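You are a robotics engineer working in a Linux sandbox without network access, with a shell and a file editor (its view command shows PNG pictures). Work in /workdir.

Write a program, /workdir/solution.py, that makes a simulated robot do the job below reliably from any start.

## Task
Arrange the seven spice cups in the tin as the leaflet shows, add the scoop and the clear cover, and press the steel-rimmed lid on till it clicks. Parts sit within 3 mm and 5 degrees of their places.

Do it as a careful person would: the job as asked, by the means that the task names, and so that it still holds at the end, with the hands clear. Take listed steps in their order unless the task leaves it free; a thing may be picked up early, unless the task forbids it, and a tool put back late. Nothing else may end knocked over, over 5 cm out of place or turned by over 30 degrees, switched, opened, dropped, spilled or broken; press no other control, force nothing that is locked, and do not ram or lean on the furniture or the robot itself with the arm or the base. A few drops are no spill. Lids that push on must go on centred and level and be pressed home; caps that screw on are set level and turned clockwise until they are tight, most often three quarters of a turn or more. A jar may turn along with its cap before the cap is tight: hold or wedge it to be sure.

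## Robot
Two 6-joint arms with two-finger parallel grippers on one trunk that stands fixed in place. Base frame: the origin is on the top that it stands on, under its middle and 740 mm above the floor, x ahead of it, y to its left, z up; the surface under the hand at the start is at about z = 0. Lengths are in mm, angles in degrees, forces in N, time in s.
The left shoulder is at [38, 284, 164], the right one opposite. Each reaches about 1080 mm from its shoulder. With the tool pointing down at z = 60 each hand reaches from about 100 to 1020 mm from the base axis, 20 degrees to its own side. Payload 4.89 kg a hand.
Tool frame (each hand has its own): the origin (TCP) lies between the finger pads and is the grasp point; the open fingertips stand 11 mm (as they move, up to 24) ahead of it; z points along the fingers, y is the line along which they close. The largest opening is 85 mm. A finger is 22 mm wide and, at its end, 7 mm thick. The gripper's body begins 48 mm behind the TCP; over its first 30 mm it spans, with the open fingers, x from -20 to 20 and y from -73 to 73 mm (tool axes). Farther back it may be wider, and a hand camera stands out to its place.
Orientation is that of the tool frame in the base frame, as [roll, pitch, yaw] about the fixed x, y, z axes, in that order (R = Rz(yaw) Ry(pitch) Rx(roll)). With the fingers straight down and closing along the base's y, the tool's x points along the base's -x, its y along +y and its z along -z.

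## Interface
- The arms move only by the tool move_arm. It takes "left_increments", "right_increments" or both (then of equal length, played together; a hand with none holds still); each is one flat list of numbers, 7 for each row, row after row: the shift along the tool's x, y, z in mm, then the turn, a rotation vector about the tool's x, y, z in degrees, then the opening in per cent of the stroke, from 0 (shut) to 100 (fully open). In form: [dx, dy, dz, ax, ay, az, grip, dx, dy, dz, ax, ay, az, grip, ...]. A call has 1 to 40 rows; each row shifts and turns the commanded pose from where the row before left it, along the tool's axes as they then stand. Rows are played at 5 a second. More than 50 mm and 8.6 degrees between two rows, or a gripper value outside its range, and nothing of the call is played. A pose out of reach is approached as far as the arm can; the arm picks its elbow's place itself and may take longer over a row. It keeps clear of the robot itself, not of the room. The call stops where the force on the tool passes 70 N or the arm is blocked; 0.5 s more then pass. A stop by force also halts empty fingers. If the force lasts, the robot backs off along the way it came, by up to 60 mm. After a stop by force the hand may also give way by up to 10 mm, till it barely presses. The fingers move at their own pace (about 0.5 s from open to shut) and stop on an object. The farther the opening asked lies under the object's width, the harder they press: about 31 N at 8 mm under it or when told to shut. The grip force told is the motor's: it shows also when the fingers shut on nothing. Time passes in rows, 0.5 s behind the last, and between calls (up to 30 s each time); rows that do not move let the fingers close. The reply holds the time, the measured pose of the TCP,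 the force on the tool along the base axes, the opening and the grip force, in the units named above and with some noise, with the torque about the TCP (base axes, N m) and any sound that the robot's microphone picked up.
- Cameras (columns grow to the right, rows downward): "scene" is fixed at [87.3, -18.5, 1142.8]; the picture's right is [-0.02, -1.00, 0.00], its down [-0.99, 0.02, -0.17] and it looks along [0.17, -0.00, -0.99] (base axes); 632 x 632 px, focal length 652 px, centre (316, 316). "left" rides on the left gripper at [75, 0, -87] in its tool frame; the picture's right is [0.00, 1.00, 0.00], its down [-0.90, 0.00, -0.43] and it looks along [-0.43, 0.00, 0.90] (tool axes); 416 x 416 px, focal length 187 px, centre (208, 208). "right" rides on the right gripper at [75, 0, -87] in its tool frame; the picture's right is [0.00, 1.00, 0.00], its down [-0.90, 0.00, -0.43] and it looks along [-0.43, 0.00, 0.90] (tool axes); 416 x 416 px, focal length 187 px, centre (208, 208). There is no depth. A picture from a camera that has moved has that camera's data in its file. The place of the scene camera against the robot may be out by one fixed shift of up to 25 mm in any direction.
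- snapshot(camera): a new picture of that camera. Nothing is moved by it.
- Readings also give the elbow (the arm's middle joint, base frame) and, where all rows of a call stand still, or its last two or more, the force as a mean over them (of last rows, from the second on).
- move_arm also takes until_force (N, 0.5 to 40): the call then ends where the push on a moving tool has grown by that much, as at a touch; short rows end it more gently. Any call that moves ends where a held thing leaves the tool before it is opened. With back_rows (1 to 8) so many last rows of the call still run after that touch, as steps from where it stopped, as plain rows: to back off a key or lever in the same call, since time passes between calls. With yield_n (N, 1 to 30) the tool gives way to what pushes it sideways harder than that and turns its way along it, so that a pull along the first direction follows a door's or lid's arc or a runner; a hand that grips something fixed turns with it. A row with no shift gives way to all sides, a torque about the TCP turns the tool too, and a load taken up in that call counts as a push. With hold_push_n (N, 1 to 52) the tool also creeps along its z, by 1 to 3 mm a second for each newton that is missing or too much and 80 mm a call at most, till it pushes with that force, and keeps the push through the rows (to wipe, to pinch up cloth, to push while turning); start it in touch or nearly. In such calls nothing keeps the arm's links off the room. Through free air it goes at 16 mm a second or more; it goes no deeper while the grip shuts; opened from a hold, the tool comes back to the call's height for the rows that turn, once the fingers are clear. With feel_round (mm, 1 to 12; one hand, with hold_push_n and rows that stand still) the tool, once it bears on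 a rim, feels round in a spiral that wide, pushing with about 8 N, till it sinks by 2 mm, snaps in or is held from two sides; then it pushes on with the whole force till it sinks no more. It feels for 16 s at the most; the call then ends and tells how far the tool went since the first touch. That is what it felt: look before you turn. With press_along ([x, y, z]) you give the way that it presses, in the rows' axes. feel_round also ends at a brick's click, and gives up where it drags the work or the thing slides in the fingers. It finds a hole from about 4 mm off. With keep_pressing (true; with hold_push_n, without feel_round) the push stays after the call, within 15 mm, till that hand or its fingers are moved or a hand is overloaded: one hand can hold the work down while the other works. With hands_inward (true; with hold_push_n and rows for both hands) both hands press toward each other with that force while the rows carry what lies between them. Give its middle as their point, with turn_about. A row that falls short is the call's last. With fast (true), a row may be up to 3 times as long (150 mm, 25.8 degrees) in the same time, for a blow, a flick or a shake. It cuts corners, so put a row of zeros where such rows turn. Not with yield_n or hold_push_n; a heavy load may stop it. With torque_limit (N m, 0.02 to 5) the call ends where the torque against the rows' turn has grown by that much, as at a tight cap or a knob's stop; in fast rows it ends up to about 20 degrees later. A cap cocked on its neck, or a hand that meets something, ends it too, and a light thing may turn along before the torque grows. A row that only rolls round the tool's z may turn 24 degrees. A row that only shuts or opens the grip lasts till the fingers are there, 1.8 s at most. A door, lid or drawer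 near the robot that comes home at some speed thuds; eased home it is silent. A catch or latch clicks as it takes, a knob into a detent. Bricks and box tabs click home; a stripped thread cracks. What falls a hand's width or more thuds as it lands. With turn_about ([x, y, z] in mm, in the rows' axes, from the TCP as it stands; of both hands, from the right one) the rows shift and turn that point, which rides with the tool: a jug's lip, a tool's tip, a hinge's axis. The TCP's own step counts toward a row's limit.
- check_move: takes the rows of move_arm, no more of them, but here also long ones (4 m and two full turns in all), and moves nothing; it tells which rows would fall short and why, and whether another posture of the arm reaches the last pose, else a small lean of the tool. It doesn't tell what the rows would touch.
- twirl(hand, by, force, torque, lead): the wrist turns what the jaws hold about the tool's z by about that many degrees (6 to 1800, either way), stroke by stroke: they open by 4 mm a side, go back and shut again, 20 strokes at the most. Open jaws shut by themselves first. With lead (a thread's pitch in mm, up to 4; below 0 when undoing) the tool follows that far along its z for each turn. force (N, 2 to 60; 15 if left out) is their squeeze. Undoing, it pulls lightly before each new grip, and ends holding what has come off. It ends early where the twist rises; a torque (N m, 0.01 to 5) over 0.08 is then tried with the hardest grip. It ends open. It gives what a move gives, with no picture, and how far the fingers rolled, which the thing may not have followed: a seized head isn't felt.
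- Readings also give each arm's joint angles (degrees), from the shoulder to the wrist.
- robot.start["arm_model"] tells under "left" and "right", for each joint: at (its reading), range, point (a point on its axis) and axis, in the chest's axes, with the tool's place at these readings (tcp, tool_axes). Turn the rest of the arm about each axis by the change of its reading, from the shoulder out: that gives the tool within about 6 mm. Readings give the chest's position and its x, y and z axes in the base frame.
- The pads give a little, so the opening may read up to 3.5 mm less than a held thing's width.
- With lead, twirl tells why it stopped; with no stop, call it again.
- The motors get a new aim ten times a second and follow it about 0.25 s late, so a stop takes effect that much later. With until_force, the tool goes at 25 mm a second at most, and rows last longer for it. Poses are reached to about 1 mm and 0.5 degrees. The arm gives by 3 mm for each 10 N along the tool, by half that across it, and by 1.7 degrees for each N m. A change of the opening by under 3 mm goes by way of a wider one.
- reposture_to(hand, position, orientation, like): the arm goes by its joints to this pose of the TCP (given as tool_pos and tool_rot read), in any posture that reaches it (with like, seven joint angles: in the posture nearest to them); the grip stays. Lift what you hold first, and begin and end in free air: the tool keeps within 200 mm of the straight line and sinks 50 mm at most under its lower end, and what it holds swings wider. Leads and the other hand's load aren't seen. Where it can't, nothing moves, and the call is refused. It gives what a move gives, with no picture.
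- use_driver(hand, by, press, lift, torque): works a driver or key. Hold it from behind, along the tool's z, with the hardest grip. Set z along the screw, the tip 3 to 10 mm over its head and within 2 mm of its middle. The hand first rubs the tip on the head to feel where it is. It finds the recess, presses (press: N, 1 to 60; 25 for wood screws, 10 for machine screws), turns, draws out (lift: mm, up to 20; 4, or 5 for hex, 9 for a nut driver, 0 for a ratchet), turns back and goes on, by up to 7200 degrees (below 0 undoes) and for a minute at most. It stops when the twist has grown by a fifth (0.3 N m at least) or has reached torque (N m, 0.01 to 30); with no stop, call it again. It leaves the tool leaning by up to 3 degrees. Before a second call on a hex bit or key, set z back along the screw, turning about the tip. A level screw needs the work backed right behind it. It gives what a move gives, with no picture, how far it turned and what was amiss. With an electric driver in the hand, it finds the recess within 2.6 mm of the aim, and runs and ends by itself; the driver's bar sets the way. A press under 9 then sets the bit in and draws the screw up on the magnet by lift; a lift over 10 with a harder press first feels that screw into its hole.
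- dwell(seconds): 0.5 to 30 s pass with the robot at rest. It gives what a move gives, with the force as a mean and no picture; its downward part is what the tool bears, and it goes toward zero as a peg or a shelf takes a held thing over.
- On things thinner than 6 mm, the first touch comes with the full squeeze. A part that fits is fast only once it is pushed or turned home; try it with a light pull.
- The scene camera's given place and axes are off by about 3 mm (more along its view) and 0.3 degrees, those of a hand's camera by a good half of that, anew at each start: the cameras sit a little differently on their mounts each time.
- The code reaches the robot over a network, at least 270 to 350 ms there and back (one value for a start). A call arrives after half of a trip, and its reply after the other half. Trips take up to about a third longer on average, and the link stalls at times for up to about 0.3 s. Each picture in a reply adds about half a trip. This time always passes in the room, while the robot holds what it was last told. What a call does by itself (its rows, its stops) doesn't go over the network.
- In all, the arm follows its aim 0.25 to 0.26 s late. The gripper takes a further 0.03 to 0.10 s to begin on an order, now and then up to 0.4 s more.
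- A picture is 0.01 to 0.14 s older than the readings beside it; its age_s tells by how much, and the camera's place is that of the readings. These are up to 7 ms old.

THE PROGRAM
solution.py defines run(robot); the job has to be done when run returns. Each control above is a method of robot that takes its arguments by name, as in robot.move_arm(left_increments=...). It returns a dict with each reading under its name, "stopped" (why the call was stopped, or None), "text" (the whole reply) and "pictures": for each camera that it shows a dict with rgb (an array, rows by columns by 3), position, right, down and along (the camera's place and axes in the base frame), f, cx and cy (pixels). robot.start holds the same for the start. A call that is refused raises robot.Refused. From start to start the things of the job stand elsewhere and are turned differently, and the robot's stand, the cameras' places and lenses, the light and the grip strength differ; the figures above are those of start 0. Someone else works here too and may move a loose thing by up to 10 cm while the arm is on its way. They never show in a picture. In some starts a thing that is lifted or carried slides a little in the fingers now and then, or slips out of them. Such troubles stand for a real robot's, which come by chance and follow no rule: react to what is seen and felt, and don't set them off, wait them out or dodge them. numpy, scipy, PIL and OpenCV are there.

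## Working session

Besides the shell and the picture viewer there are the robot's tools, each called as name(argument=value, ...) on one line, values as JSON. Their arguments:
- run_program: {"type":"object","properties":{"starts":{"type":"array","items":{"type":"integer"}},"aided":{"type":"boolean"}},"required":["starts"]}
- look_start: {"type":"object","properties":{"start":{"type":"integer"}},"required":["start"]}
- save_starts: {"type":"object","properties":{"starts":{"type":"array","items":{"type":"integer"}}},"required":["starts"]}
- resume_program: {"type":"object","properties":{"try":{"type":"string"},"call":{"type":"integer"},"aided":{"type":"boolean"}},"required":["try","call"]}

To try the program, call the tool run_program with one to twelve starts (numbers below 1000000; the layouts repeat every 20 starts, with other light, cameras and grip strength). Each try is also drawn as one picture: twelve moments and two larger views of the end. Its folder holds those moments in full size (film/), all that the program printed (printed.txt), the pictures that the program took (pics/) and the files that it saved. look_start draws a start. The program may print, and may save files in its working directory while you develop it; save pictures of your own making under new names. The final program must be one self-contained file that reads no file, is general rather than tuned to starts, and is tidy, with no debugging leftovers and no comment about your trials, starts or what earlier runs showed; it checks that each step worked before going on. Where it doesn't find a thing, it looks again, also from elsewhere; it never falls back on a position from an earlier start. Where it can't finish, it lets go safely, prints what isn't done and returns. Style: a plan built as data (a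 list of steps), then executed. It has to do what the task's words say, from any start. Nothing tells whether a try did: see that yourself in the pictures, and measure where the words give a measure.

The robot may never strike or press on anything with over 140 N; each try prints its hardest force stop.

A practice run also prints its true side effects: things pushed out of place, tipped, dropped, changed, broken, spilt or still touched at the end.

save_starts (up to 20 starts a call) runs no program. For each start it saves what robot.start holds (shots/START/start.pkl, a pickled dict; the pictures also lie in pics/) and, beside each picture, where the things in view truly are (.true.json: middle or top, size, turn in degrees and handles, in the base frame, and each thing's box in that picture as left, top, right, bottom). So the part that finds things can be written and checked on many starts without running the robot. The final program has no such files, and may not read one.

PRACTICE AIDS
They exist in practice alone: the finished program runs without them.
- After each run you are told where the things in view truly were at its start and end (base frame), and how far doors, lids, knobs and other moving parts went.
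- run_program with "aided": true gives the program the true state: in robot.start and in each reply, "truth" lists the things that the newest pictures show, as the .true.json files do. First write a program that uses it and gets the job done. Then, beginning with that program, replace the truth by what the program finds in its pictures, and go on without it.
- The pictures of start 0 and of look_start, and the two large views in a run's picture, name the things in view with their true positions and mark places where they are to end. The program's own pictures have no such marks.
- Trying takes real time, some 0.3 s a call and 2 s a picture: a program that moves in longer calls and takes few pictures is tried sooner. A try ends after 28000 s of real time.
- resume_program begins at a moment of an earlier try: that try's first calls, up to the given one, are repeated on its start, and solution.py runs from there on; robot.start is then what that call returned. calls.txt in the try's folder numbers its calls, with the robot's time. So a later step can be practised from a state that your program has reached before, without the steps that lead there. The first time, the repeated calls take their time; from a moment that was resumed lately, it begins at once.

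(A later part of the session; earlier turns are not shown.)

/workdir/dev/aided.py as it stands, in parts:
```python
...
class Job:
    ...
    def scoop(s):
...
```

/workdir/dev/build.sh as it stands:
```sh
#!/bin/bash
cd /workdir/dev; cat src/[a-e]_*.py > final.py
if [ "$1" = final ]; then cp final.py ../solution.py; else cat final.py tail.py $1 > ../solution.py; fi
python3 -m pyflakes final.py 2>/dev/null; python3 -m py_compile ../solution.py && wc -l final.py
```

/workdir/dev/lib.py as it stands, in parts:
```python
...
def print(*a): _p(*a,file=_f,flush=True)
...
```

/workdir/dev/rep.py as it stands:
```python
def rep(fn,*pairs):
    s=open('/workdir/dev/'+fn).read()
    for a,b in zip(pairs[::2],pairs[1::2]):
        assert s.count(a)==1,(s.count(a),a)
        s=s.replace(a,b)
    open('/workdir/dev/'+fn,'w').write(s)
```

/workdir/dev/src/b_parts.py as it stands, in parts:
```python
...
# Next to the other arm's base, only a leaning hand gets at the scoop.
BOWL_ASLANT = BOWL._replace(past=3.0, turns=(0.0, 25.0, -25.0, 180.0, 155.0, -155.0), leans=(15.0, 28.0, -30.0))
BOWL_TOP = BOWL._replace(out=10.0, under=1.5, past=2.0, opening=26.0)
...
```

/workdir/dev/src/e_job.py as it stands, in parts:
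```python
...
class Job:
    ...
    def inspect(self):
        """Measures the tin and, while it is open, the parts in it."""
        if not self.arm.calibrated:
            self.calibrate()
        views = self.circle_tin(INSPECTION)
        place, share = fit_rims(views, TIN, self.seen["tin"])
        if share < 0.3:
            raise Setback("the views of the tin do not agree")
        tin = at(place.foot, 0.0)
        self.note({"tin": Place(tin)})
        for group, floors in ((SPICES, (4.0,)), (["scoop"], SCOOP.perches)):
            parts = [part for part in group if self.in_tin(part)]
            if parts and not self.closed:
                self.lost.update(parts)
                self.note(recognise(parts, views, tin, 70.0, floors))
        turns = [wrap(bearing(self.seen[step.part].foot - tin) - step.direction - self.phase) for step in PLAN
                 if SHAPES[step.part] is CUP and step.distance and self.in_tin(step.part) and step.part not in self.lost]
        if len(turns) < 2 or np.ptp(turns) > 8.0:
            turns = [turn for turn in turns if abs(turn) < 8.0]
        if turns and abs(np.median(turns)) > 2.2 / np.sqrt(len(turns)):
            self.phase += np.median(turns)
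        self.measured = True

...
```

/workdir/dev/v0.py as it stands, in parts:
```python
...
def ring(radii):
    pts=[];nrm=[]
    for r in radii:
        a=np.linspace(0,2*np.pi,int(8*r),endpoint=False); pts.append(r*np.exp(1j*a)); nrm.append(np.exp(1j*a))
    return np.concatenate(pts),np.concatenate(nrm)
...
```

```bash
cd /workdir/runs/046_start156; awk '/^STEP scoop/{p=1} p' log.txt | grep -v -E "see (salt|sesa|cumi|fenn|chil|must|turm|tin)|rec 4|circle_tin| r 16 .* 1(49|50|51)\.| l 16 " | cut -c1-165 | sed -n '151,$p' | grep -E "^(STEP|CASE|SETBACK|ASIDE|  choice|    rec|    T |    askew)|stopped|reach| w (0\.[0-9]|6\.[0-9]) F.*zzz" | head -90; grep -B14 "SETBACK it is no longer" log.txt | cut -c1-120
```

```text
SETBACK stopped in row 1 (right hand): the held thing left the tool
STEP scoop 3
    T spice scoop [73.0, 225.0, 8.0] -88.0 0
    rec 3 scoo 0.70 h0.84 rest 0.26
STEP scoop 4
  choice right None
ASIDE scoop Place(foot=array([ 73.1, 237.1,   1.7]), heading=np.float64(272.0), up=array([0., 0., 1.]))
  choice right [  0. 180.   0. 272. -90.]
    rec 1 scoo 0.73 h0.76 rest 0.31
    rec 1 scoo 0.74 h0.74 rest 0.33
  m 1371.8 r 13 {'until_force': 4.0} [162.9 116.4  29.5] -269.9 w 22.1 F [-0.2, -0.4, 0.5] stopped in row 12 (right hand): TOUCH's li
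  choice right [   0. -155.   15.  -90. -100.]
CASE 120.0 -60.0 -100.0
    T spice scoop [163.0, 105.0, 8.0] -90.0 0
    rec 1 scoo 0.70 h0.72 rest 0.40
    rec 1 scoo 0.64 h0.68 rest 0.31
  m 1417.1 r 13 {'until_force': 4.0} [121.3 311.2  31.9] -254.9 w 20.5 F [-0.2, 0.0, -0.3] stopped in row 13 (right hand): TOUCH's li
STEP scoop 1
    T spice scoop [118.0, 304.0, 8.0] -99.0 0
    rec 3 scoo 0.68 h0.82 rest 0.31
STEP scoop 2
  choice right None
ASIDE scoop Place(foot=array([119.6, 315.7,   1.6]), heading=np.float64(261.5), up=array([0., 0., 1.]))
  choice right [  0.  180.   15.  261.5 -90. ]
    rec 1 scoo 0.66 h0.74 rest 0.34
SETBACK the right hand did not get where it was sent
STEP scoop 3
STEP scoop 4
  choice right None
ASIDE scoop Place(foot=array([119.7, 315.6,  -0.2]), heading=np.float64(261.0), up=array([0., 0., 1.]))
  choice right [   0. -155.   15.  261.  -90.]
    rec 1 scoo 0.69 h0.69 rest 0.33
  m 1545.6 r 13 {'until_force': 4.0} [165.6 111.3  30.9] -244.9 w 20.3 F [-0.6, -0.9, 0.7] stopped in row 12 (right hand): TOUCH's li
  choice right [  0. 155. -30. -90. 170.]
CASE 125.0 -83.0 170.0
    T spice scoop [164.0, 105.0, 8.0] -86.0 0
    rec 1 scoo 0.74 h0.74 rest 0.31
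    rec 1 scoo 0.78 h0.75 rest 0.28
SETBACK it is no longer in the fingers
  m 1598.4 r 3  [ 83.9 289.5 117.9] -35.1 w 0.0 F [-0.5, -0.1, 0.2] stopped in row 1 (right hand): the held thing left the tool; the commanded pose is now the measur
STEP scoop 1
    T spice scoop [153.0, 266.0, 8.0] 131.0 0
    rec 3 scoo 0.64 h0.84 rest 0.30
STEP scoop 2
  choice right [ 24.5 180.  -30.  132.  -89. ]
    rec 1 scoo 0.76 h0.77 rest 0.35
    rec 1 scoo 0.80 h0.78 rest 0.31
    T spice scoop [326.0, 55.0, 93.0] -88.0 0
  m 1685.3 r 5 {'until_force': 3.0} [325.9  54.8  67.3] -268.9 w 6.8 F [0.5, -0.2, 0.1] stopped in row 5 (right hand): TOUCH's lin
    T spice scoop [326.0, 54.0, 36.0] -88.0 0
    rec 1 scoo 0.74 h0.74 rest 0.31
    see scoop [162.7 115.9   2.8] 274.0 err [-0.4 -1.   2.8]
  m 1577.2 r 8 {'until_force': 4.0} [178.6 155.4  64.5] 69.1 w 33.9 F [-0.8, -0.2, -0.1] 
  pic 82 approach pick scoop
    rec 1 scoo 0.78 h0.75 rest 0.28
    see scoop [162.5 116.2   2.3] 274.0 err [-0.7 -0.8  2.3]
    see scoop [162.6 116.    2.6] 274.0 err [-0.6 -0.9  2.6]
  m 1580.9 r 9 {'until_force': 4.0} [168.4 131.7  65. ] 69.1 w 33.9 F [-0.1, -1.1, -0.2] 
  m 1583.4 r 8 {'until_force': 4.0} [168.2 131.9  41.3] 69.1 w 33.9 F [0.3, 0.2, 0.6] 
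  m 1585.1 r 4 {'until_force': 4.0} [166.  125.9  31.1] 69.1 w 33.9 F [-0.5, -0.9, 0.2] 
  m 1586.7 r 3  [166.1 125.4  31.2] 69.1 w 20.3 F [0.8, -1.1, 0.5] 
  m 1588.8 r 6  [166.2 125.9  50.8] 69.1 w 20.3 F [0.4, -0.7, -0.4] 
  m 1590.9 r 6  [166.7 125.4 117.6] 69.1 w 20.3 F [1.0, -0.8, 0.1] 
  m 1597.3 r 26  [ 83.9 289.6 118.1] -35.1 w 0.0 F [0.9, -0.1, 0.4]  heard=thud
SETBACK it is no longer in the fingers
```

```bash
cd /workdir/dev; sed -i 's/leans=(15.0, 28.0, -30.0))/leans=(18.0, 28.0, -30.0))/' src/b_parts.py; ./build.sh final; cp -r src old/src_047; diff -r old/src_044 src; grep -n -i -E "truth|open\(|pickle|debug|trial|start [0-9]" ../solution.py; awk 'length>130' ../solution.py | wc -l
```

```text
1253 final.py
diff -r old/src_044/b_parts.py src/b_parts.py
102a103,104
> # Next to the other arm's base, only a leaning hand gets at the scoop.
> BOWL_ASLANT = BOWL._replace(past=3.0, turns=(0.0, 25.0, -25.0, 180.0, 155.0, -155.0), leans=(18.0, 28.0, -30.0))
diff -r old/src_044/e_job.py src/e_job.py
44c44
<         return self.grip.out + HANDLE_SPAN[0] if self.turn else HANDLE_SPAN[1] - self.grip.out
---
>         return self.grip.out + HANDLE_SPAN[0] if abs(self.turn) > 90.0 else HANDLE_SPAN[1] - self.grip.out
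176c176
<             grips = [BOWL, BOWL_FOOT] if tilted else [HANDLE, BOWL_TOP] if self.in_tin(part) else [BOWL]
---
>             grips = [BOWL, BOWL_FOOT] if tilted else [HANDLE, BOWL_TOP] if self.in_tin(part) else [BOWL, BOWL_ASLANT]
2
```

run_program(starts=[160,161,162,163,164,165,166,167,168,169])

```text
start 160: the program ran to its end; ended at 963 s after 539 calls; force stops 0; side effects: none; picture: runs/047_start160/film.png
truly, at the start (base frame, mm): round spice tin middle [335.0, -88.0, 36.0], turned -3.0 degrees; salt cup middle [449.0, 76.0, 25.0], turned 90.0 degrees; turmeric cup middle [153.0, 104.0, 21.0], turned 135.0 degrees; mustard seed cup middle [449.0, 254.0, 25.0], turned 90.0 degrees; chilli cup middle [271.0, 76.0, 25.0], turned 90.0 degrees; fennel cup middle [343.0, 169.0, 25.0], turned 38.0 degrees; cumin cup middle [449.0, 165.0, 25.0], turned 90.0 degrees; sesame cup middle [360.0, 254.0, 25.0], turned 90.0 degrees; clear inner cover middle [289.0, -355.0, 15.0], turned 87.0 degrees; steel-rimmed lid middle [497.0, -367.0, 23.0], turned 87.0 degrees; spice tin leaflet middle [635.0, 33.0, 133.0], turned -89.0 degrees; yellow dishcloth middle [490.0, 456.0, 18.0]; long maroon tray middle [397.0, -361.0, 7.0], turned -93.0 degrees; square blue tray middle [360.0, 165.0, 7.0], turned -90.0 degrees
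truly, at the end (base frame, mm): round spice tin middle [337.0, -90.0, 36.0], turned -2.0 degrees; salt cup middle [337.0, -91.0, 25.0], turned 82.0 degrees; turmeric cup middle [338.0, -151.0, 25.0], turned 152.0 degrees; mustard seed cup middle [389.0, -119.0, 25.0], turned -1.0 degrees; chilli cup middle [389.0, -59.0, 25.0], turned 58.0 degrees; fennel cup middle [337.0, -30.0, 25.0], turned 68.0 degrees; cumin cup middle [285.0, -61.0, 25.0], turned -9.0 degrees; sesame cup middle [286.0, -121.0, 25.0], turned 51.0 degrees; spice scoop middle [338.0, -91.0, 36.0], turned -89.0 degrees; clear inner cover middle [337.0, -90.0, 57.0], turned 57.0 degrees; steel-rimmed lid middle [337.0, -90.0, 79.0], turned 127.0 degrees; spice tin leaflet middle [635.0, 33.0, 133.0], turned -89.0 degrees; square blue tray middle [360.0, 165.0, 7.0], turned -90.0 degrees; long maroon tray middle [397.0, -361.0, 7.0], turned -93.0 degrees
The tin is filled and its lid has clicked home.

start 161: the program ran to its end; ended at 1191 s after 648 calls; force stops 0; side effects: none; picture: runs/047_start161/film.png
truly, at the start (base frame, mm): round spice tin middle [388.0, 0.0, 36.0], turned -98.0 degrees; salt cup middle [449.0, 176.0, 25.0], turned 90.0 degrees; turmeric cup middle [271.0, 265.0, 25.0], turned 90.0 degrees; mustard seed cup middle [346.0, 181.0, 25.0], turned 45.0 degrees; chilli cup middle [232.0, 31.0, 21.0], turned -75.0 degrees; fennel cup middle [271.0, 354.0, 25.0], turned 90.0 degrees; cumin cup middle [449.0, 265.0, 25.0], turned 90.0 degrees; sesame cup middle [360.0, 354.0, 25.0], turned 90.0 degrees; spice scoop middle [162.0, 120.0, 8.0], turned -115.0 degrees; clear inner cover middle [294.0, -232.0, 15.0], turned 89.0 degrees; steel-rimmed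 lid middle [502.0, -237.0, 23.0], turned 89.0 degrees; spice tin leaflet middle [651.0, 141.0, 133.0], turned -90.0 degrees; yellow dishcloth middle [490.0, 556.0, 18.0]; square blue tray middle [360.0, 265.0, 7.0], turned -90.0 degrees; long maroon tray middle [402.0, -235.0, 7.0], turned -91.0 degrees; red checked cloth middle [302.0, 570.0, 24.0]
truly, at the end (base frame, mm): round spice tin middle [390.0, -1.0, 36.0], turned -97.0 degrees; salt cup middle [389.0, 0.0, 25.0], turned 81.0 degrees; turmeric cup middle [387.0, -60.0, 25.0], turned 106.0 degrees; mustard seed cup middle [441.0, -33.0, 25.0], turned -44.0 degrees; chilli cup middle [442.0, 28.0, 25.0], turned -74.0 degrees; fennel cup middle [391.0, 59.0, 25.0], turned 110.0 degrees; cumin cup middle [338.0, 30.0, 25.0], turned 3.0 degrees; sesame cup middle [337.0, -30.0, 25.0], turned -47.0 degrees; spice scoop middle [389.0, -1.0, 36.0], turned -92.0 degrees; clear inner cover middle [390.0, -1.0, 57.0], turned 167.0 degrees; steel-rimmed lid middle [390.0, -1.0, 79.0], turned 107.0 degrees; spice tin leaflet middle [651.0, 141.0, 133.0], turned -90.0 degrees; long maroon tray middle [402.0, -235.0, 7.0], turned -91.0 degrees; square blue tray middle [360.0, 265.0, 7.0], turned -90.0 degrees
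The tin is filled and its lid has clicked home.

start 162: the program ran to its end; ended at 1147 s after 669 calls; force stops 0; side effects: none; picture: runs/047_start162/film.png
truly, at the start (base frame, mm): round spice tin middle [374.0, -4.0, 36.0], turned -93.0 degrees; salt cup middle [316.0, 262.0, 25.0], turned -141.0 degrees; turmeric cup middle [66.0, 223.0, 21.0], turned -62.0 degrees; mustard seed cup middle [449.0, 354.0, 25.0], turned 90.0 degrees; fennel cup middle [271.0, 354.0, 25.0], turned 90.0 degrees; cumin cup middle [432.0, 212.0, 25.0], turned 168.0 degrees; sesame cup middle [360.0, 354.0, 25.0], turned 90.0 degrees; spice scoop middle [566.0, 359.0, 8.0], turned -4.0 degrees; clear inner cover middle [290.0, -255.0, 15.0], turned 92.0 degrees; steel-rimmed lid middle [498.0, -249.0, 23.0], turned 92.0 degrees; spice tin leaflet middle [664.0, 100.0, 133.0], turned -91.0 degrees; yellow dishcloth middle [490.0, 556.0, 18.0]; long maroon tray middle [398.0, -252.0, 7.0], turned -88.0 degrees; square blue tray middle [360.0, 265.0, 7.0], turned -90.0 degrees; red checked cloth middle [302.0, 570.0, 24.0]
truly, at the end (base frame, mm): round spice tin middle [374.0, -5.0, 36.0], turned -93.0 degrees; salt cup middle [375.0, -5.0, 25.0], turned -169.0 degrees; turmeric cup middle [376.0, -66.0, 25.0], turned -60.0 degrees; mustard seed cup middle [428.0, -33.0, 25.0], turned 44.0 degrees; chilli cup middle [427.0, 26.0, 25.0], turned -5.0 degrees; fennel cup middle [372.0, 55.0, 25.0], turned 128.0 degrees; cumin cup middle [322.0, 25.0, 25.0], turned 78.0 degrees; sesame cup middle [324.0, -36.0, 25.0], turned -50.0 degrees; spice scoop middle [374.0, -4.0, 36.0], turned -88.0 degrees; clear inner cover middle [375.0, -4.0,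 57.0], turned 64.0 degrees; steel-rimmed lid middle [374.0, -5.0, 79.0], turned 83.0 degrees; spice tin leaflet middle [664.0, 100.0, 133.0], turned -91.0 degrees; long maroon tray middle [398.0, -252.0, 7.0], turned -88.0 degrees; square blue tray middle [360.0, 265.0, 7.0], turned -90.0 degrees
fennel: stopped in row 6 (right hand): the held thing left the tool
fennel: stopped in row 1 (right hand): the held thing left the tool
cover: stopped in row 1 (left hand): the held thing left the tool
The tin is filled and its lid has clicked home.

start 163: the program ran to its end; ended at 1085 s after 585 calls; force stops 0; side effects: none; picture: runs/047_start163/film.png
truly, at the start (base frame, mm): round spice tin middle [437.0, -1.0, 36.0], turned -173.0 degrees; salt cup middle [449.0, 176.0, 25.0], turned 90.0 degrees; turmeric cup middle [365.0, 241.0, 25.0], turned 39.0 degrees; mustard seed cup middle [449.0, 354.0, 25.0], turned 90.0 degrees; chilli cup middle [271.0, 176.0, 25.0], turned 90.0 degrees; fennel cup middle [282.0, 67.0, 21.0], turned -62.0 degrees; cumin cup middle [449.0, 265.0, 25.0], turned 90.0 degrees; sesame cup middle [360.0, 354.0, 25.0], turned 90.0 degrees; spice scoop middle [197.0, 124.0, 8.0], turned 42.0 degrees; clear inner cover middle [281.0, -263.0, 15.0], turned 85.0 degrees; steel-rimmed lid middle [488.0, -282.0, 23.0], turned 85.0 degrees; spice tin leaflet middle [650.0, 110.0, 133.0], turned -90.0 degrees; long maroon tray middle [388.0, -273.0, 7.0], turned -95.0 degrees; square blue tray middle [360.0, 265.0, 7.0], turned -90.0 degrees; stone mortar middle [700.0, -440.0, 45.0], turned -90.0 degrees; yellow dishcloth middle [490.0, 556.0, 18.0]
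truly, at the end (base frame, mm): round spice tin middle [400.0, -36.0, 36.0], turned -174.0 degrees; salt cup middle [400.0, -35.0, 25.0], turned 78.0 degrees; turmeric cup middle [401.0, -96.0, 25.0], turned -27.0 degrees; mustard seed cup middle [451.0, -67.0, 25.0], turned 41.0 degrees; chilli cup middle [452.0, -6.0, 25.0], turned 48.0 degrees; fennel cup middle [400.0, 23.0, 25.0], turned -90.0 degrees; cumin cup middle [348.0, -6.0, 25.0], turned 179.0 degrees; sesame cup middle [348.0, -65.0, 25.0], turned -53.0 degrees; spice scoop middle [399.0, -37.0, 36.0], turned -91.0 degrees; clear inner cover middle [400.0, -36.0, 57.0], turned 55.0 degrees; steel-rimmed lid middle [400.0, -36.0, 79.0], turned 115.0 degrees; spice tin leaflet middle [650.0, 110.0, 133.0], turned -90.0 degrees; long maroon tray middle [388.0, -273.0, 7.0], turned -95.0 degrees; square blue tray middle [360.0, 265.0, 7.0], turned -90.0 degrees
The tin is filled and its lid has clicked home.

start 164: the program ran to its end; ended at 1057 s after 602 calls; force stops 0; side effects: none; picture: runs/047_start164/film.png
truly, at the start (base frame, mm): round spice tin middle [369.0, -120.0, 36.0], turned -95.0 degrees; salt cup middle [453.0, 69.0, 25.0], turned 90.0 degrees; turmeric cup middle [276.0, 159.0, 25.0], turned 90.0 degrees; mustard seed cup middle [454.0, 247.0, 25.0], turned 90.0 degrees; chilli cup middle [275.0, 70.0, 25.0], turned 90.0 degrees; fennel cup middle [154.0, 55.0, 21.0], turned -24.0 degrees; cumin cup middle [454.0, 158.0, 25.0], turned 90.0 degrees; sesame cup middle [365.0, 247.0, 25.0], turned 90.0 degrees; spice scoop middle [574.0, 312.0, 8.0], turned -28.0 degrees; clear inner cover middle [309.0, -347.0, 15.0], turned 90.0 degrees; steel-rimmed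 lid middle [517.0, -347.0, 23.0], turned 90.0 degrees; spice tin leaflet middle [664.0, 57.0, 133.0], turned -91.0 degrees; square blue tray middle [365.0, 158.0, 7.0], turned -90.0 degrees; yellow dishcloth middle [490.0, 456.0, 18.0]; long maroon tray middle [417.0, -347.0, 7.0], turned -90.0 degrees; red checked cloth middle [301.0, 470.0, 24.0]
truly, at the end (base frame, mm): round spice tin middle [366.0, -123.0, 36.0], turned -97.0 degrees; salt cup middle [365.0, -122.0, 25.0], turned 84.0 degrees; turmeric cup middle [366.0, -182.0, 25.0], turned 127.0 degrees; mustard seed cup middle [417.0, -154.0, 25.0], turned 3.0 degrees; chilli cup middle [418.0, -94.0, 25.0], turned 65.0 degrees; fennel cup middle [367.0, -63.0, 25.0], turned -8.0 degrees; cumin cup middle [314.0, -92.0, 25.0], turned -15.0 degrees; sesame cup middle [313.0, -152.0, 25.0], turned 47.0 degrees; spice scoop middle [365.0, -122.0, 36.0], turned -92.0 degrees; clear inner cover middle [365.0, -122.0, 57.0], turned 60.0 degrees; steel-rimmed lid middle [366.0, -123.0, 79.0], turned 128.0 degrees; long maroon tray middle [417.0, -347.0, 7.0], turned -90.0 degrees; square blue tray middle [365.0, 158.0, 7.0], turned -90.0 degrees; spice tin leaflet middle [664.0, 57.0, 133.0], turned -91.0 degrees
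lid: stopped in row 6 (right hand): the held thing left the tool
The tin is filled and its lid has clicked home.

start 165: the program ran to its end; ended at 1033 s after 549 calls; force stops 0; side effects: none; picture: runs/047_start165/film.png
truly, at the start (base frame, mm): round spice tin middle [375.0, 41.0, 36.0], turned -92.0 degrees; salt cup middle [449.0, 226.0, 25.0], turned 90.0 degrees; turmeric cup middle [161.0, 11.0, 21.0], turned -92.0 degrees; mustard seed cup middle [449.0, 404.0, 25.0], turned 90.0 degrees; chilli cup middle [344.0, 281.0, 25.0], turned -12.0 degrees; fennel cup middle [271.0, 404.0, 25.0], turned 90.0 degrees; cumin cup middle [449.0, 315.0, 25.0], turned 90.0 degrees; sesame cup middle [360.0, 404.0, 25.0], turned 90.0 degrees; spice scoop middle [141.0, 161.0, 8.0], turned 131.0 degrees; clear inner cover middle [298.0, -197.0, 15.0], turned 90.0 degrees; steel-rimmed lid middle [506.0, -197.0, 23.0], turned 90.0 degrees; spice tin leaflet middle [638.0, 195.0, 133.0], turned -90.0 degrees; square blue tray middle [360.0, 315.0, 7.0], turned -90.0 degrees; long maroon tray middle [406.0, -197.0, 7.0], turned -90.0 degrees; yellow dishcloth middle [490.0, 606.0, 18.0]; red checked cloth middle [302.0, 620.0, 24.0]
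truly, at the end (base frame, mm): round spice tin middle [373.0, 38.0, 36.0], turned -93.0 degrees; salt cup middle [374.0, 38.0, 25.0], turned 71.0 degrees; turmeric cup middle [371.0, -22.0, 25.0], turned -108.0 degrees; mustard seed cup middle [424.0, 7.0, 25.0], turned 42.0 degrees; chilli cup middle [426.0, 67.0, 25.0], turned -52.0 degrees; fennel cup middle [375.0, 98.0, 25.0], turned 175.0 degrees; cumin cup middle [322.0, 68.0, 25.0], turned -18.0 degrees; sesame cup middle [321.0, 10.0, 25.0], turned 108.0 degrees; spice scoop middle [373.0, 38.0, 36.0], turned -91.0 degrees; clear inner cover middle [374.0, 38.0, 57.0], turned 59.0 degrees; steel-rimmed lid middle [373.0, 38.0, 79.0], turned 161.0 degrees; spice tin leaflet middle [638.0, 195.0, 133.0], turned -90.0 degrees; long maroon tray middle [406.0, -197.0, 7.0], turned -90.0 degrees; square blue tray middle [360.0, 315.0, 7.0], turned -90.0 degrees
The tin is filled and its lid has clicked home.

start 166: the program ran to its end; ended at 1111 s after 620 calls; force stops 0; side effects: none; picture: runs/047_start166/film.png
truly, at the start (base frame, mm): round spice tin middle [282.0, -92.0, 36.0], turned 4.0 degrees; salt cup middle [449.0, 76.0, 25.0], turned 90.0 degrees; turmeric cup middle [271.0, 165.0, 25.0], turned 90.0 degrees; mustard seed cup middle [449.0, 254.0, 25.0], turned 90.0 degrees; chilli cup middle [271.0, 76.0, 25.0], turned 90.0 degrees; fennel cup middle [271.0, 254.0, 25.0], turned 90.0 degrees; cumin cup middle [449.0, 165.0, 25.0], turned 90.0 degrees; sesame cup middle [360.0, 254.0, 25.0], turned 90.0 degrees; spice scoop middle [526.0, -66.0, 8.0], turned -95.0 degrees; clear inner cover middle [296.0, -347.0, 15.0], turned 91.0 degrees; steel-rimmed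 lid middle [504.0, -342.0, 23.0], turned 91.0 degrees; spice tin leaflet middle [662.0, 4.0, 133.0], turned -91.0 degrees; square blue tray middle [360.0, 165.0, 7.0], turned -90.0 degrees; long maroon tray middle [404.0, -345.0, 7.0], turned -89.0 degrees; yellow dishcloth middle [490.0, 456.0, 18.0]
truly, at the end (base frame, mm): round spice tin middle [282.0, -92.0, 36.0], turned 5.0 degrees; salt cup middle [282.0, -92.0, 25.0], turned 85.0 degrees; turmeric cup middle [282.0, -151.0, 25.0], turned 110.0 degrees; mustard seed cup middle [334.0, -121.0, 25.0], turned -1.0 degrees; chilli cup middle [333.0, -62.0, 25.0], turned 62.0 degrees; fennel cup middle [281.0, -32.0, 25.0], turned 110.0 degrees; cumin cup middle [230.0, -63.0, 25.0], turned -166.0 degrees; sesame cup middle [229.0, -122.0, 25.0], turned 79.0 degrees; spice scoop middle [282.0, -92.0, 36.0], turned -90.0 degrees; clear inner cover middle [281.0, -91.0, 57.0], turned 62.0 degrees; steel-rimmed lid middle [282.0, -92.0, 79.0], turned 130.0 degrees; square blue tray middle [360.0, 165.0, 7.0], turned -90.0 degrees; long maroon tray middle [404.0, -345.0, 7.0], turned -89.0 degrees; spice tin leaflet middle [662.0, 4.0, 133.0], turned -91.0 degrees
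lid: it is caught above its place
The tin is filled and its lid has clicked home.

start 167: the program ran to its end; ended at 968 s after 525 calls; force stops 0; side effects: none; picture: runs/047_start167/film.png
truly, at the start (base frame, mm): round spice tin middle [358.0, -127.0, 36.0], turned -88.0 degrees; salt cup middle [449.0, 76.0, 25.0], turned 90.0 degrees; turmeric cup middle [145.0, 72.0, 21.0], turned 51.0 degrees; mustard seed cup middle [449.0, 254.0, 25.0], turned 90.0 degrees; chilli cup middle [148.0, -167.0, 21.0], turned 42.0 degrees; fennel cup middle [271.0, 254.0, 25.0], turned 90.0 degrees; cumin cup middle [449.0, 165.0, 25.0], turned 90.0 degrees; sesame cup middle [115.0, 194.0, 21.0], turned -116.0 degrees; spice scoop middle [305.0, 91.0, 12.0], turned -143.0 degrees; clear inner cover middle [292.0, -355.0, 15.0], turned 88.0 degrees; steel-rimmed lid middle [500.0, -361.0, 23.0], turned 88.0 degrees; spice tin leaflet middle [633.0, 42.0, 133.0], turned -97.0 degrees; long maroon tray middle [400.0, -358.0, 7.0], turned -92.0 degrees; stone mortar middle [700.0, -540.0, 45.0], turned -90.0 degrees; square blue tray middle [360.0, 165.0, 7.0], turned -90.0 degrees; lid middle [690.0, -690.0, 126.0], turned -90.0 degrees
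truly, at the end (base frame, mm): round spice tin middle [357.0, -128.0, 36.0], turned -89.0 degrees; salt cup middle [356.0, -129.0, 25.0], turned 85.0 degrees; turmeric cup middle [357.0, -188.0, 25.0], turned 79.0 degrees; mustard seed cup middle [409.0, -159.0, 25.0], turned 1.0 degrees; chilli cup middle [409.0, -98.0, 25.0], turned -101.0 degrees; fennel cup middle [357.0, -68.0, 25.0], turned 112.0 degrees; cumin cup middle [305.0, -98.0, 25.0], turned -12.0 degrees; sesame cup middle [306.0, -158.0, 25.0], turned -178.0 degrees; spice scoop middle [356.0, -128.0, 36.0], turned -89.0 degrees; clear inner cover middle [358.0, -128.0, 57.0], turned 58.0 degrees; steel-rimmed lid middle [357.0, -128.0, 79.0], turned 128.0 degrees; long maroon tray middle [400.0, -358.0, 7.0], turned -92.0 degrees; spice tin leaflet middle [633.0, 42.0, 133.0], turned -97.0 degrees; square blue tray middle [360.0, 165.0, 7.0], turned -90.0 degrees
The tin is filled and its lid has clicked home.

start 168: the program ran to its end; ended at 957 s after 542 calls; force stops 0; side effects: none; picture: runs/047_start168/film.png
truly, at the start (base frame, mm): round spice tin middle [408.0, -48.0, 36.0], turned -93.0 degrees; salt cup middle [449.0, 126.0, 25.0], turned 90.0 degrees; turmeric cup middle [271.0, 215.0, 25.0], turned 90.0 degrees; mustard seed cup middle [449.0, 304.0, 25.0], turned 90.0 degrees; chilli cup middle [162.0, 28.0, 21.0], turned 81.0 degrees; fennel cup middle [154.0, 153.0, 21.0], turned 5.0 degrees; cumin cup middle [449.0, 215.0, 25.0], turned 90.0 degrees; sesame cup middle [360.0, 304.0, 25.0], turned 90.0 degrees; spice scoop middle [554.0, 351.0, 8.0], turned -147.0 degrees; clear inner cover middle [293.0, -293.0, 15.0], turned 89.0 degrees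; steel-rimmed lid middle [501.0, -296.0, 23.0], turned 89.0 degrees; yellow dishcloth middle [490.0, 506.0, 18.0]; spice tin leaflet middle [619.0, 61.0, 133.0], turned -89.0 degrees; long maroon tray middle [401.0, -295.0, 7.0], turned -91.0 degrees; red checked cloth middle [302.0, 520.0, 24.0]; square blue tray middle [360.0, 215.0, 7.0], turned -90.0 degrees
truly, at the end (base frame, mm): round spice tin middle [410.0, -50.0, 36.0], turned -92.0 degrees; salt cup middle [409.0, -51.0, 25.0], turned 83.0 degrees; turmeric cup middle [410.0, -110.0, 25.0], turned 110.0 degrees; mustard seed cup middle [463.0, -80.0, 25.0], turned 51.0 degrees; chilli cup middle [460.0, -20.0, 25.0], turned 45.0 degrees; fennel cup middle [409.0, 10.0, 25.0], turned 20.0 degrees; cumin cup middle [357.0, -21.0, 25.0], turned -10.0 degrees; sesame cup middle [359.0, -80.0, 25.0], turned 49.0 degrees; spice scoop middle [410.0, -51.0, 36.0], turned -89.0 degrees; clear inner cover middle [410.0, -50.0, 57.0], turned 60.0 degrees; steel-rimmed lid middle [410.0, -50.0, 79.0], turned 150.0 degrees; spice tin leaflet middle [619.0, 61.0, 133.0], turned -89.0 degrees; long maroon tray middle [401.0, -295.0, 7.0], turned -91.0 degrees; square blue tray middle [360.0, 215.0, 7.0], turned -90.0 degrees
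The tin is filled and its lid has clicked home.

start 169: the program ran to its end; ended at 971 s after 562 calls; force stops 0; side effects: none; picture: runs/047_start169/film.png
truly, at the start (base frame, mm): round spice tin middle [304.0, -54.0, 36.0], turned -90.0 degrees; salt cup middle [399.0, 126.0, 25.0], turned 90.0 degrees; turmeric cup middle [43.0, 169.0, 21.0], turned 141.0 degrees; mustard seed cup middle [399.0, 304.0, 25.0], turned 90.0 degrees; chilli cup middle [240.0, 145.0, 25.0], turned 95.0 degrees; fennel cup middle [221.0, 304.0, 25.0], turned 90.0 degrees; cumin cup middle [399.0, 215.0, 25.0], turned 90.0 degrees; sesame cup middle [310.0, 304.0, 25.0], turned 90.0 degrees; spice scoop middle [65.0, 251.0, 8.0], turned -76.0 degrees; clear inner cover middle [254.0, -287.0, 15.0], turned 91.0 degrees; steel-rimmed lid middle [462.0, -283.0, 23.0], turned 91.0 degrees; spice tin leaflet middle [590.0, 100.0, 133.0], turned -97.0 degrees; yellow dishcloth middle [440.0, 506.0, 18.0]; long maroon tray middle [362.0, -285.0, 7.0], turned -89.0 degrees
truly, at the end (base frame, mm): round spice tin middle [303.0, -55.0, 36.0], turned -90.0 degrees; salt cup middle [302.0, -55.0, 25.0], turned 82.0 degrees; turmeric cup middle [302.0, -114.0, 25.0], turned 164.0 degrees; mustard seed cup middle [354.0, -85.0, 25.0], turned -1.0 degrees; chilli cup middle [354.0, -25.0, 25.0], turned 54.0 degrees; fennel cup middle [302.0, 5.0, 25.0], turned 104.0 degrees; cumin cup middle [250.0, -24.0, 25.0], turned 179.0 degrees; sesame cup middle [250.0, -84.0, 25.0], turned 77.0 degrees; spice scoop middle [302.0, -56.0, 36.0], turned -90.0 degrees; clear inner cover middle [302.0, -55.0, 57.0], turned 61.0 degrees; steel-rimmed lid middle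 [303.0, -55.0, 79.0], turned 81.0 degrees; long maroon tray middle [362.0, -285.0, 7.0], turned -89.0 degrees; spice tin leaflet middle [590.0, 100.0, 133.0], turned -97.0 degrees; square blue tray middle [310.0, 215.0, 7.0], turned -90.0 degrees
The tin is filled and its lid has clicked home.
```

```bash
cd /workdir/dev; cat > fin.py <<'E'
import numpy as np,sys
# tin(x y dturn) salt turmeric mustard chilli fennel cumin sesame scoop(x y turn) cover lid
def u(a): return np.stack([np.cos(np.radians(a)),np.sin(np.radians(a))],-1)
A=np.array([-90,-30,30,90,150,-150.])
for l in sys.stdin:
    v=np.array(l.split(),float); s=v[0]; tin=v[1:3]; dt=v[3]; salt=v[4:6]-tin; ring=v[6:18].reshape(6,2)-tin; sc=v[18:20]-tin; st=v[20]; cov=v[21:23]-tin; lid=v[23:25]-tin
    e=lambda p: np.linalg.norm(ring-60*u(A+p),axis=1).max()
    ph=(np.degrees(np.arctan2(ring[:,1],ring[:,0]))-A+180)%360-180; b=ph.mean()
    print(f"{s:.0f} ring turn {b:+.1f} (tin {dt:+.0f}) worst cup: best-fit {e(b):.1f} base-fixed {e(0):.1f} tin-fixed {e(dt):.1f} first-cup {e(ph[5]):.1f} | salt {np.hypot(*salt):.1f} scoop {np.hypot(*sc):.1f}/{st+90-b:+.1f} cover {np.hypot(*cov):.1f} lid {np.hypot(*lid):.1f}")
E
python3 fin.py <<'E'
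160 337 -90 1 337 -91 338 -151 389 -119 389 -59 337 -30 285 -61 286 -121 338 -91 -89 337 -90 337 -90
161 390 -1 1 389 0 387 -60 441 -33 442 28 391 59 338 30 337 -30 389 -1 -92 390 -1 390 -1
162 374 -5 0 375 -5 376 -66 428 -33 427 26 372 55 322 25 324 -36 374 -4 -88 375 -4 374 -5
163 400 -36 -1 400 -35 401 -96 451 -67 452 -6 400 23 348 -6 348 -65 399 -37 -91 400 -36 400 -36
164 366 -123 -2 365 -122 366 -182 417 -154 418 -94 367 -63 314 -92 313 -152 365 -122 -92 365 -122 366 -123
165 373 38 -1 374 38 371 -22 424 7 426 67 375 98 322 68 321 10 373 38 -91 374 38 373 38
166 282 -92 1 282 -92 282 -151 334 -121 333 -62 281 -32 230 -63 229 -122 282 -92 -90 281 -91 282 -92
167 357 -128 -1 356 -129 357 -188 409 -159 409 -98 357 -68 305 -98 306 -158 356 -128 -89 358 -128 357 -128
168 410 -50 1 409 -51 410 -110 463 -80 460 -20 409 10 357 -21 359 -80 410 -51 -89 410 -50 410 -50
169 303 -55 0 302 -55 302 -114 354 -85 354 -25 302 5 250 -24 250 -84 302 -56 -90 302 -55 303 -55
E
```

```text
160 ring turn +0.8 (tin +1) worst cup: best-fit 1.0 base-fixed 1.4 tin-fixed 1.0 first-cup 1.4 | salt 1.0 scoop 1.4/+0.2 cover 0.0 lid 0.0
161 ring turn -1.5 (tin +1) worst cup: best-fit 1.7 base-fixed 3.2 tin-fixed 4.2 first-cup 1.9 | salt 1.4 scoop 1.0/-0.5 cover 0.0 lid 0.0
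162 ring turn +1.4 (tin +0) worst cup: best-fit 1.8 base-fixed 2.9 tin-fixed 2.9 first-cup 2.1 | salt 1.0 scoop 1.0/+0.6 cover 1.4 lid 0.0
163 ring turn -0.2 (tin -1) worst cup: best-fit 1.2 base-fixed 1.4 tin-fixed 2.0 first-cup 1.9 | salt 1.0 scoop 1.4/-0.8 cover 0.0 lid 0.0
164 ring turn -0.9 (tin -2) worst cup: best-fit 1.3 base-fixed 1.4 tin-fixed 2.3 first-cup 1.7 | salt 1.4 scoop 1.4/-1.1 cover 1.4 lid 0.0
165 ring turn -1.4 (tin -1) worst cup: best-fit 1.3 base-fixed 2.0 tin-fixed 1.2 first-cup 1.5 | salt 1.0 scoop 0.0/+0.4 cover 1.0 lid 0.0
166 ring turn +0.4 (tin +1) worst cup: best-fit 1.3 base-fixed 1.0 tin-fixed 1.8 first-cup 1.5 | salt 0.0 scoop 0.0/-0.4 cover 1.4 lid 0.0
167 ring turn -0.1 (tin -1) worst cup: best-fit 1.0 base-fixed 1.0 tin-fixed 1.7 first-cup 1.4 | salt 1.4 scoop 1.0/+1.1 cover 1.0 lid 0.0
168 ring turn +0.7 (tin +1) worst cup: best-fit 1.7 base-fixed 2.0 tin-fixed 1.7 first-cup 1.8 | salt 1.4 scoop 1.0/+0.3 cover 0.0 lid 0.0
169 ring turn -0.3 (tin +0) worst cup: best-fit 1.4 base-fixed 1.4 tin-fixed 1.4 first-cup 2.4 | salt 1.0 scoop 1.4/+0.3 cover 1.0 lid 0.0
```

View /workdir/runs/047_start163/film.png

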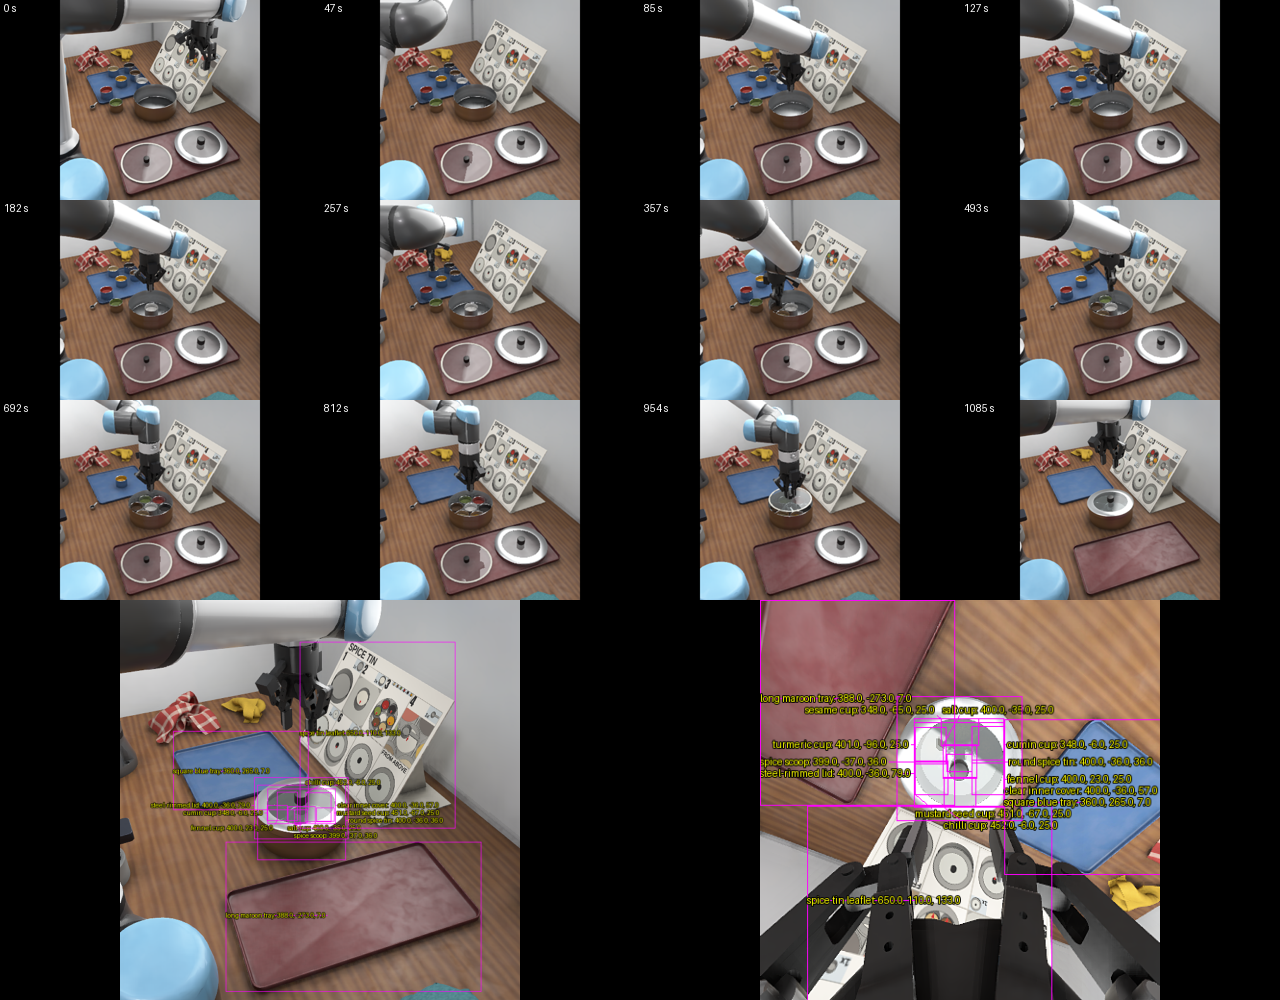

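```bash
cd /workdir/dev; python3 - <<'E'
from rep import rep
rep('src/e_job.py', """abs(np.median(turns)) > 2.2 / np.sqrt(len(turns)):""", """abs(np.median(turns)) > 5.0 / len(turns):      # the tin has turned with its cups""")
E
./build.sh final; cp -r src old/src_048; diff -r old/src_047 src; awk 'length>130{print FNR": "$0}' ../solution.py
```

```text
1253 final.py
diff -r old/src_047/e_job.py src/e_job.py
429c429
<         if turns and abs(np.median(turns)) > 2.2 / np.sqrt(len(turns)):
---
>         if turns and abs(np.median(turns)) > 5.0 / len(turns):      # the tin has turned with its cups
405:         circles += [(radius + 0.8, 0.0, facing | (over < 0.0)), (0.94 * radius, shape.bottom, (share < 1.0) & (at_mouth < radius))]
1211:             stops = [pose.shifted(z=z) for z in (52.0, 32.0, 16.0, lowest + 10.0, lowest) if pose.p[2] + z < self.arm.aim[2] - 2.0]
```

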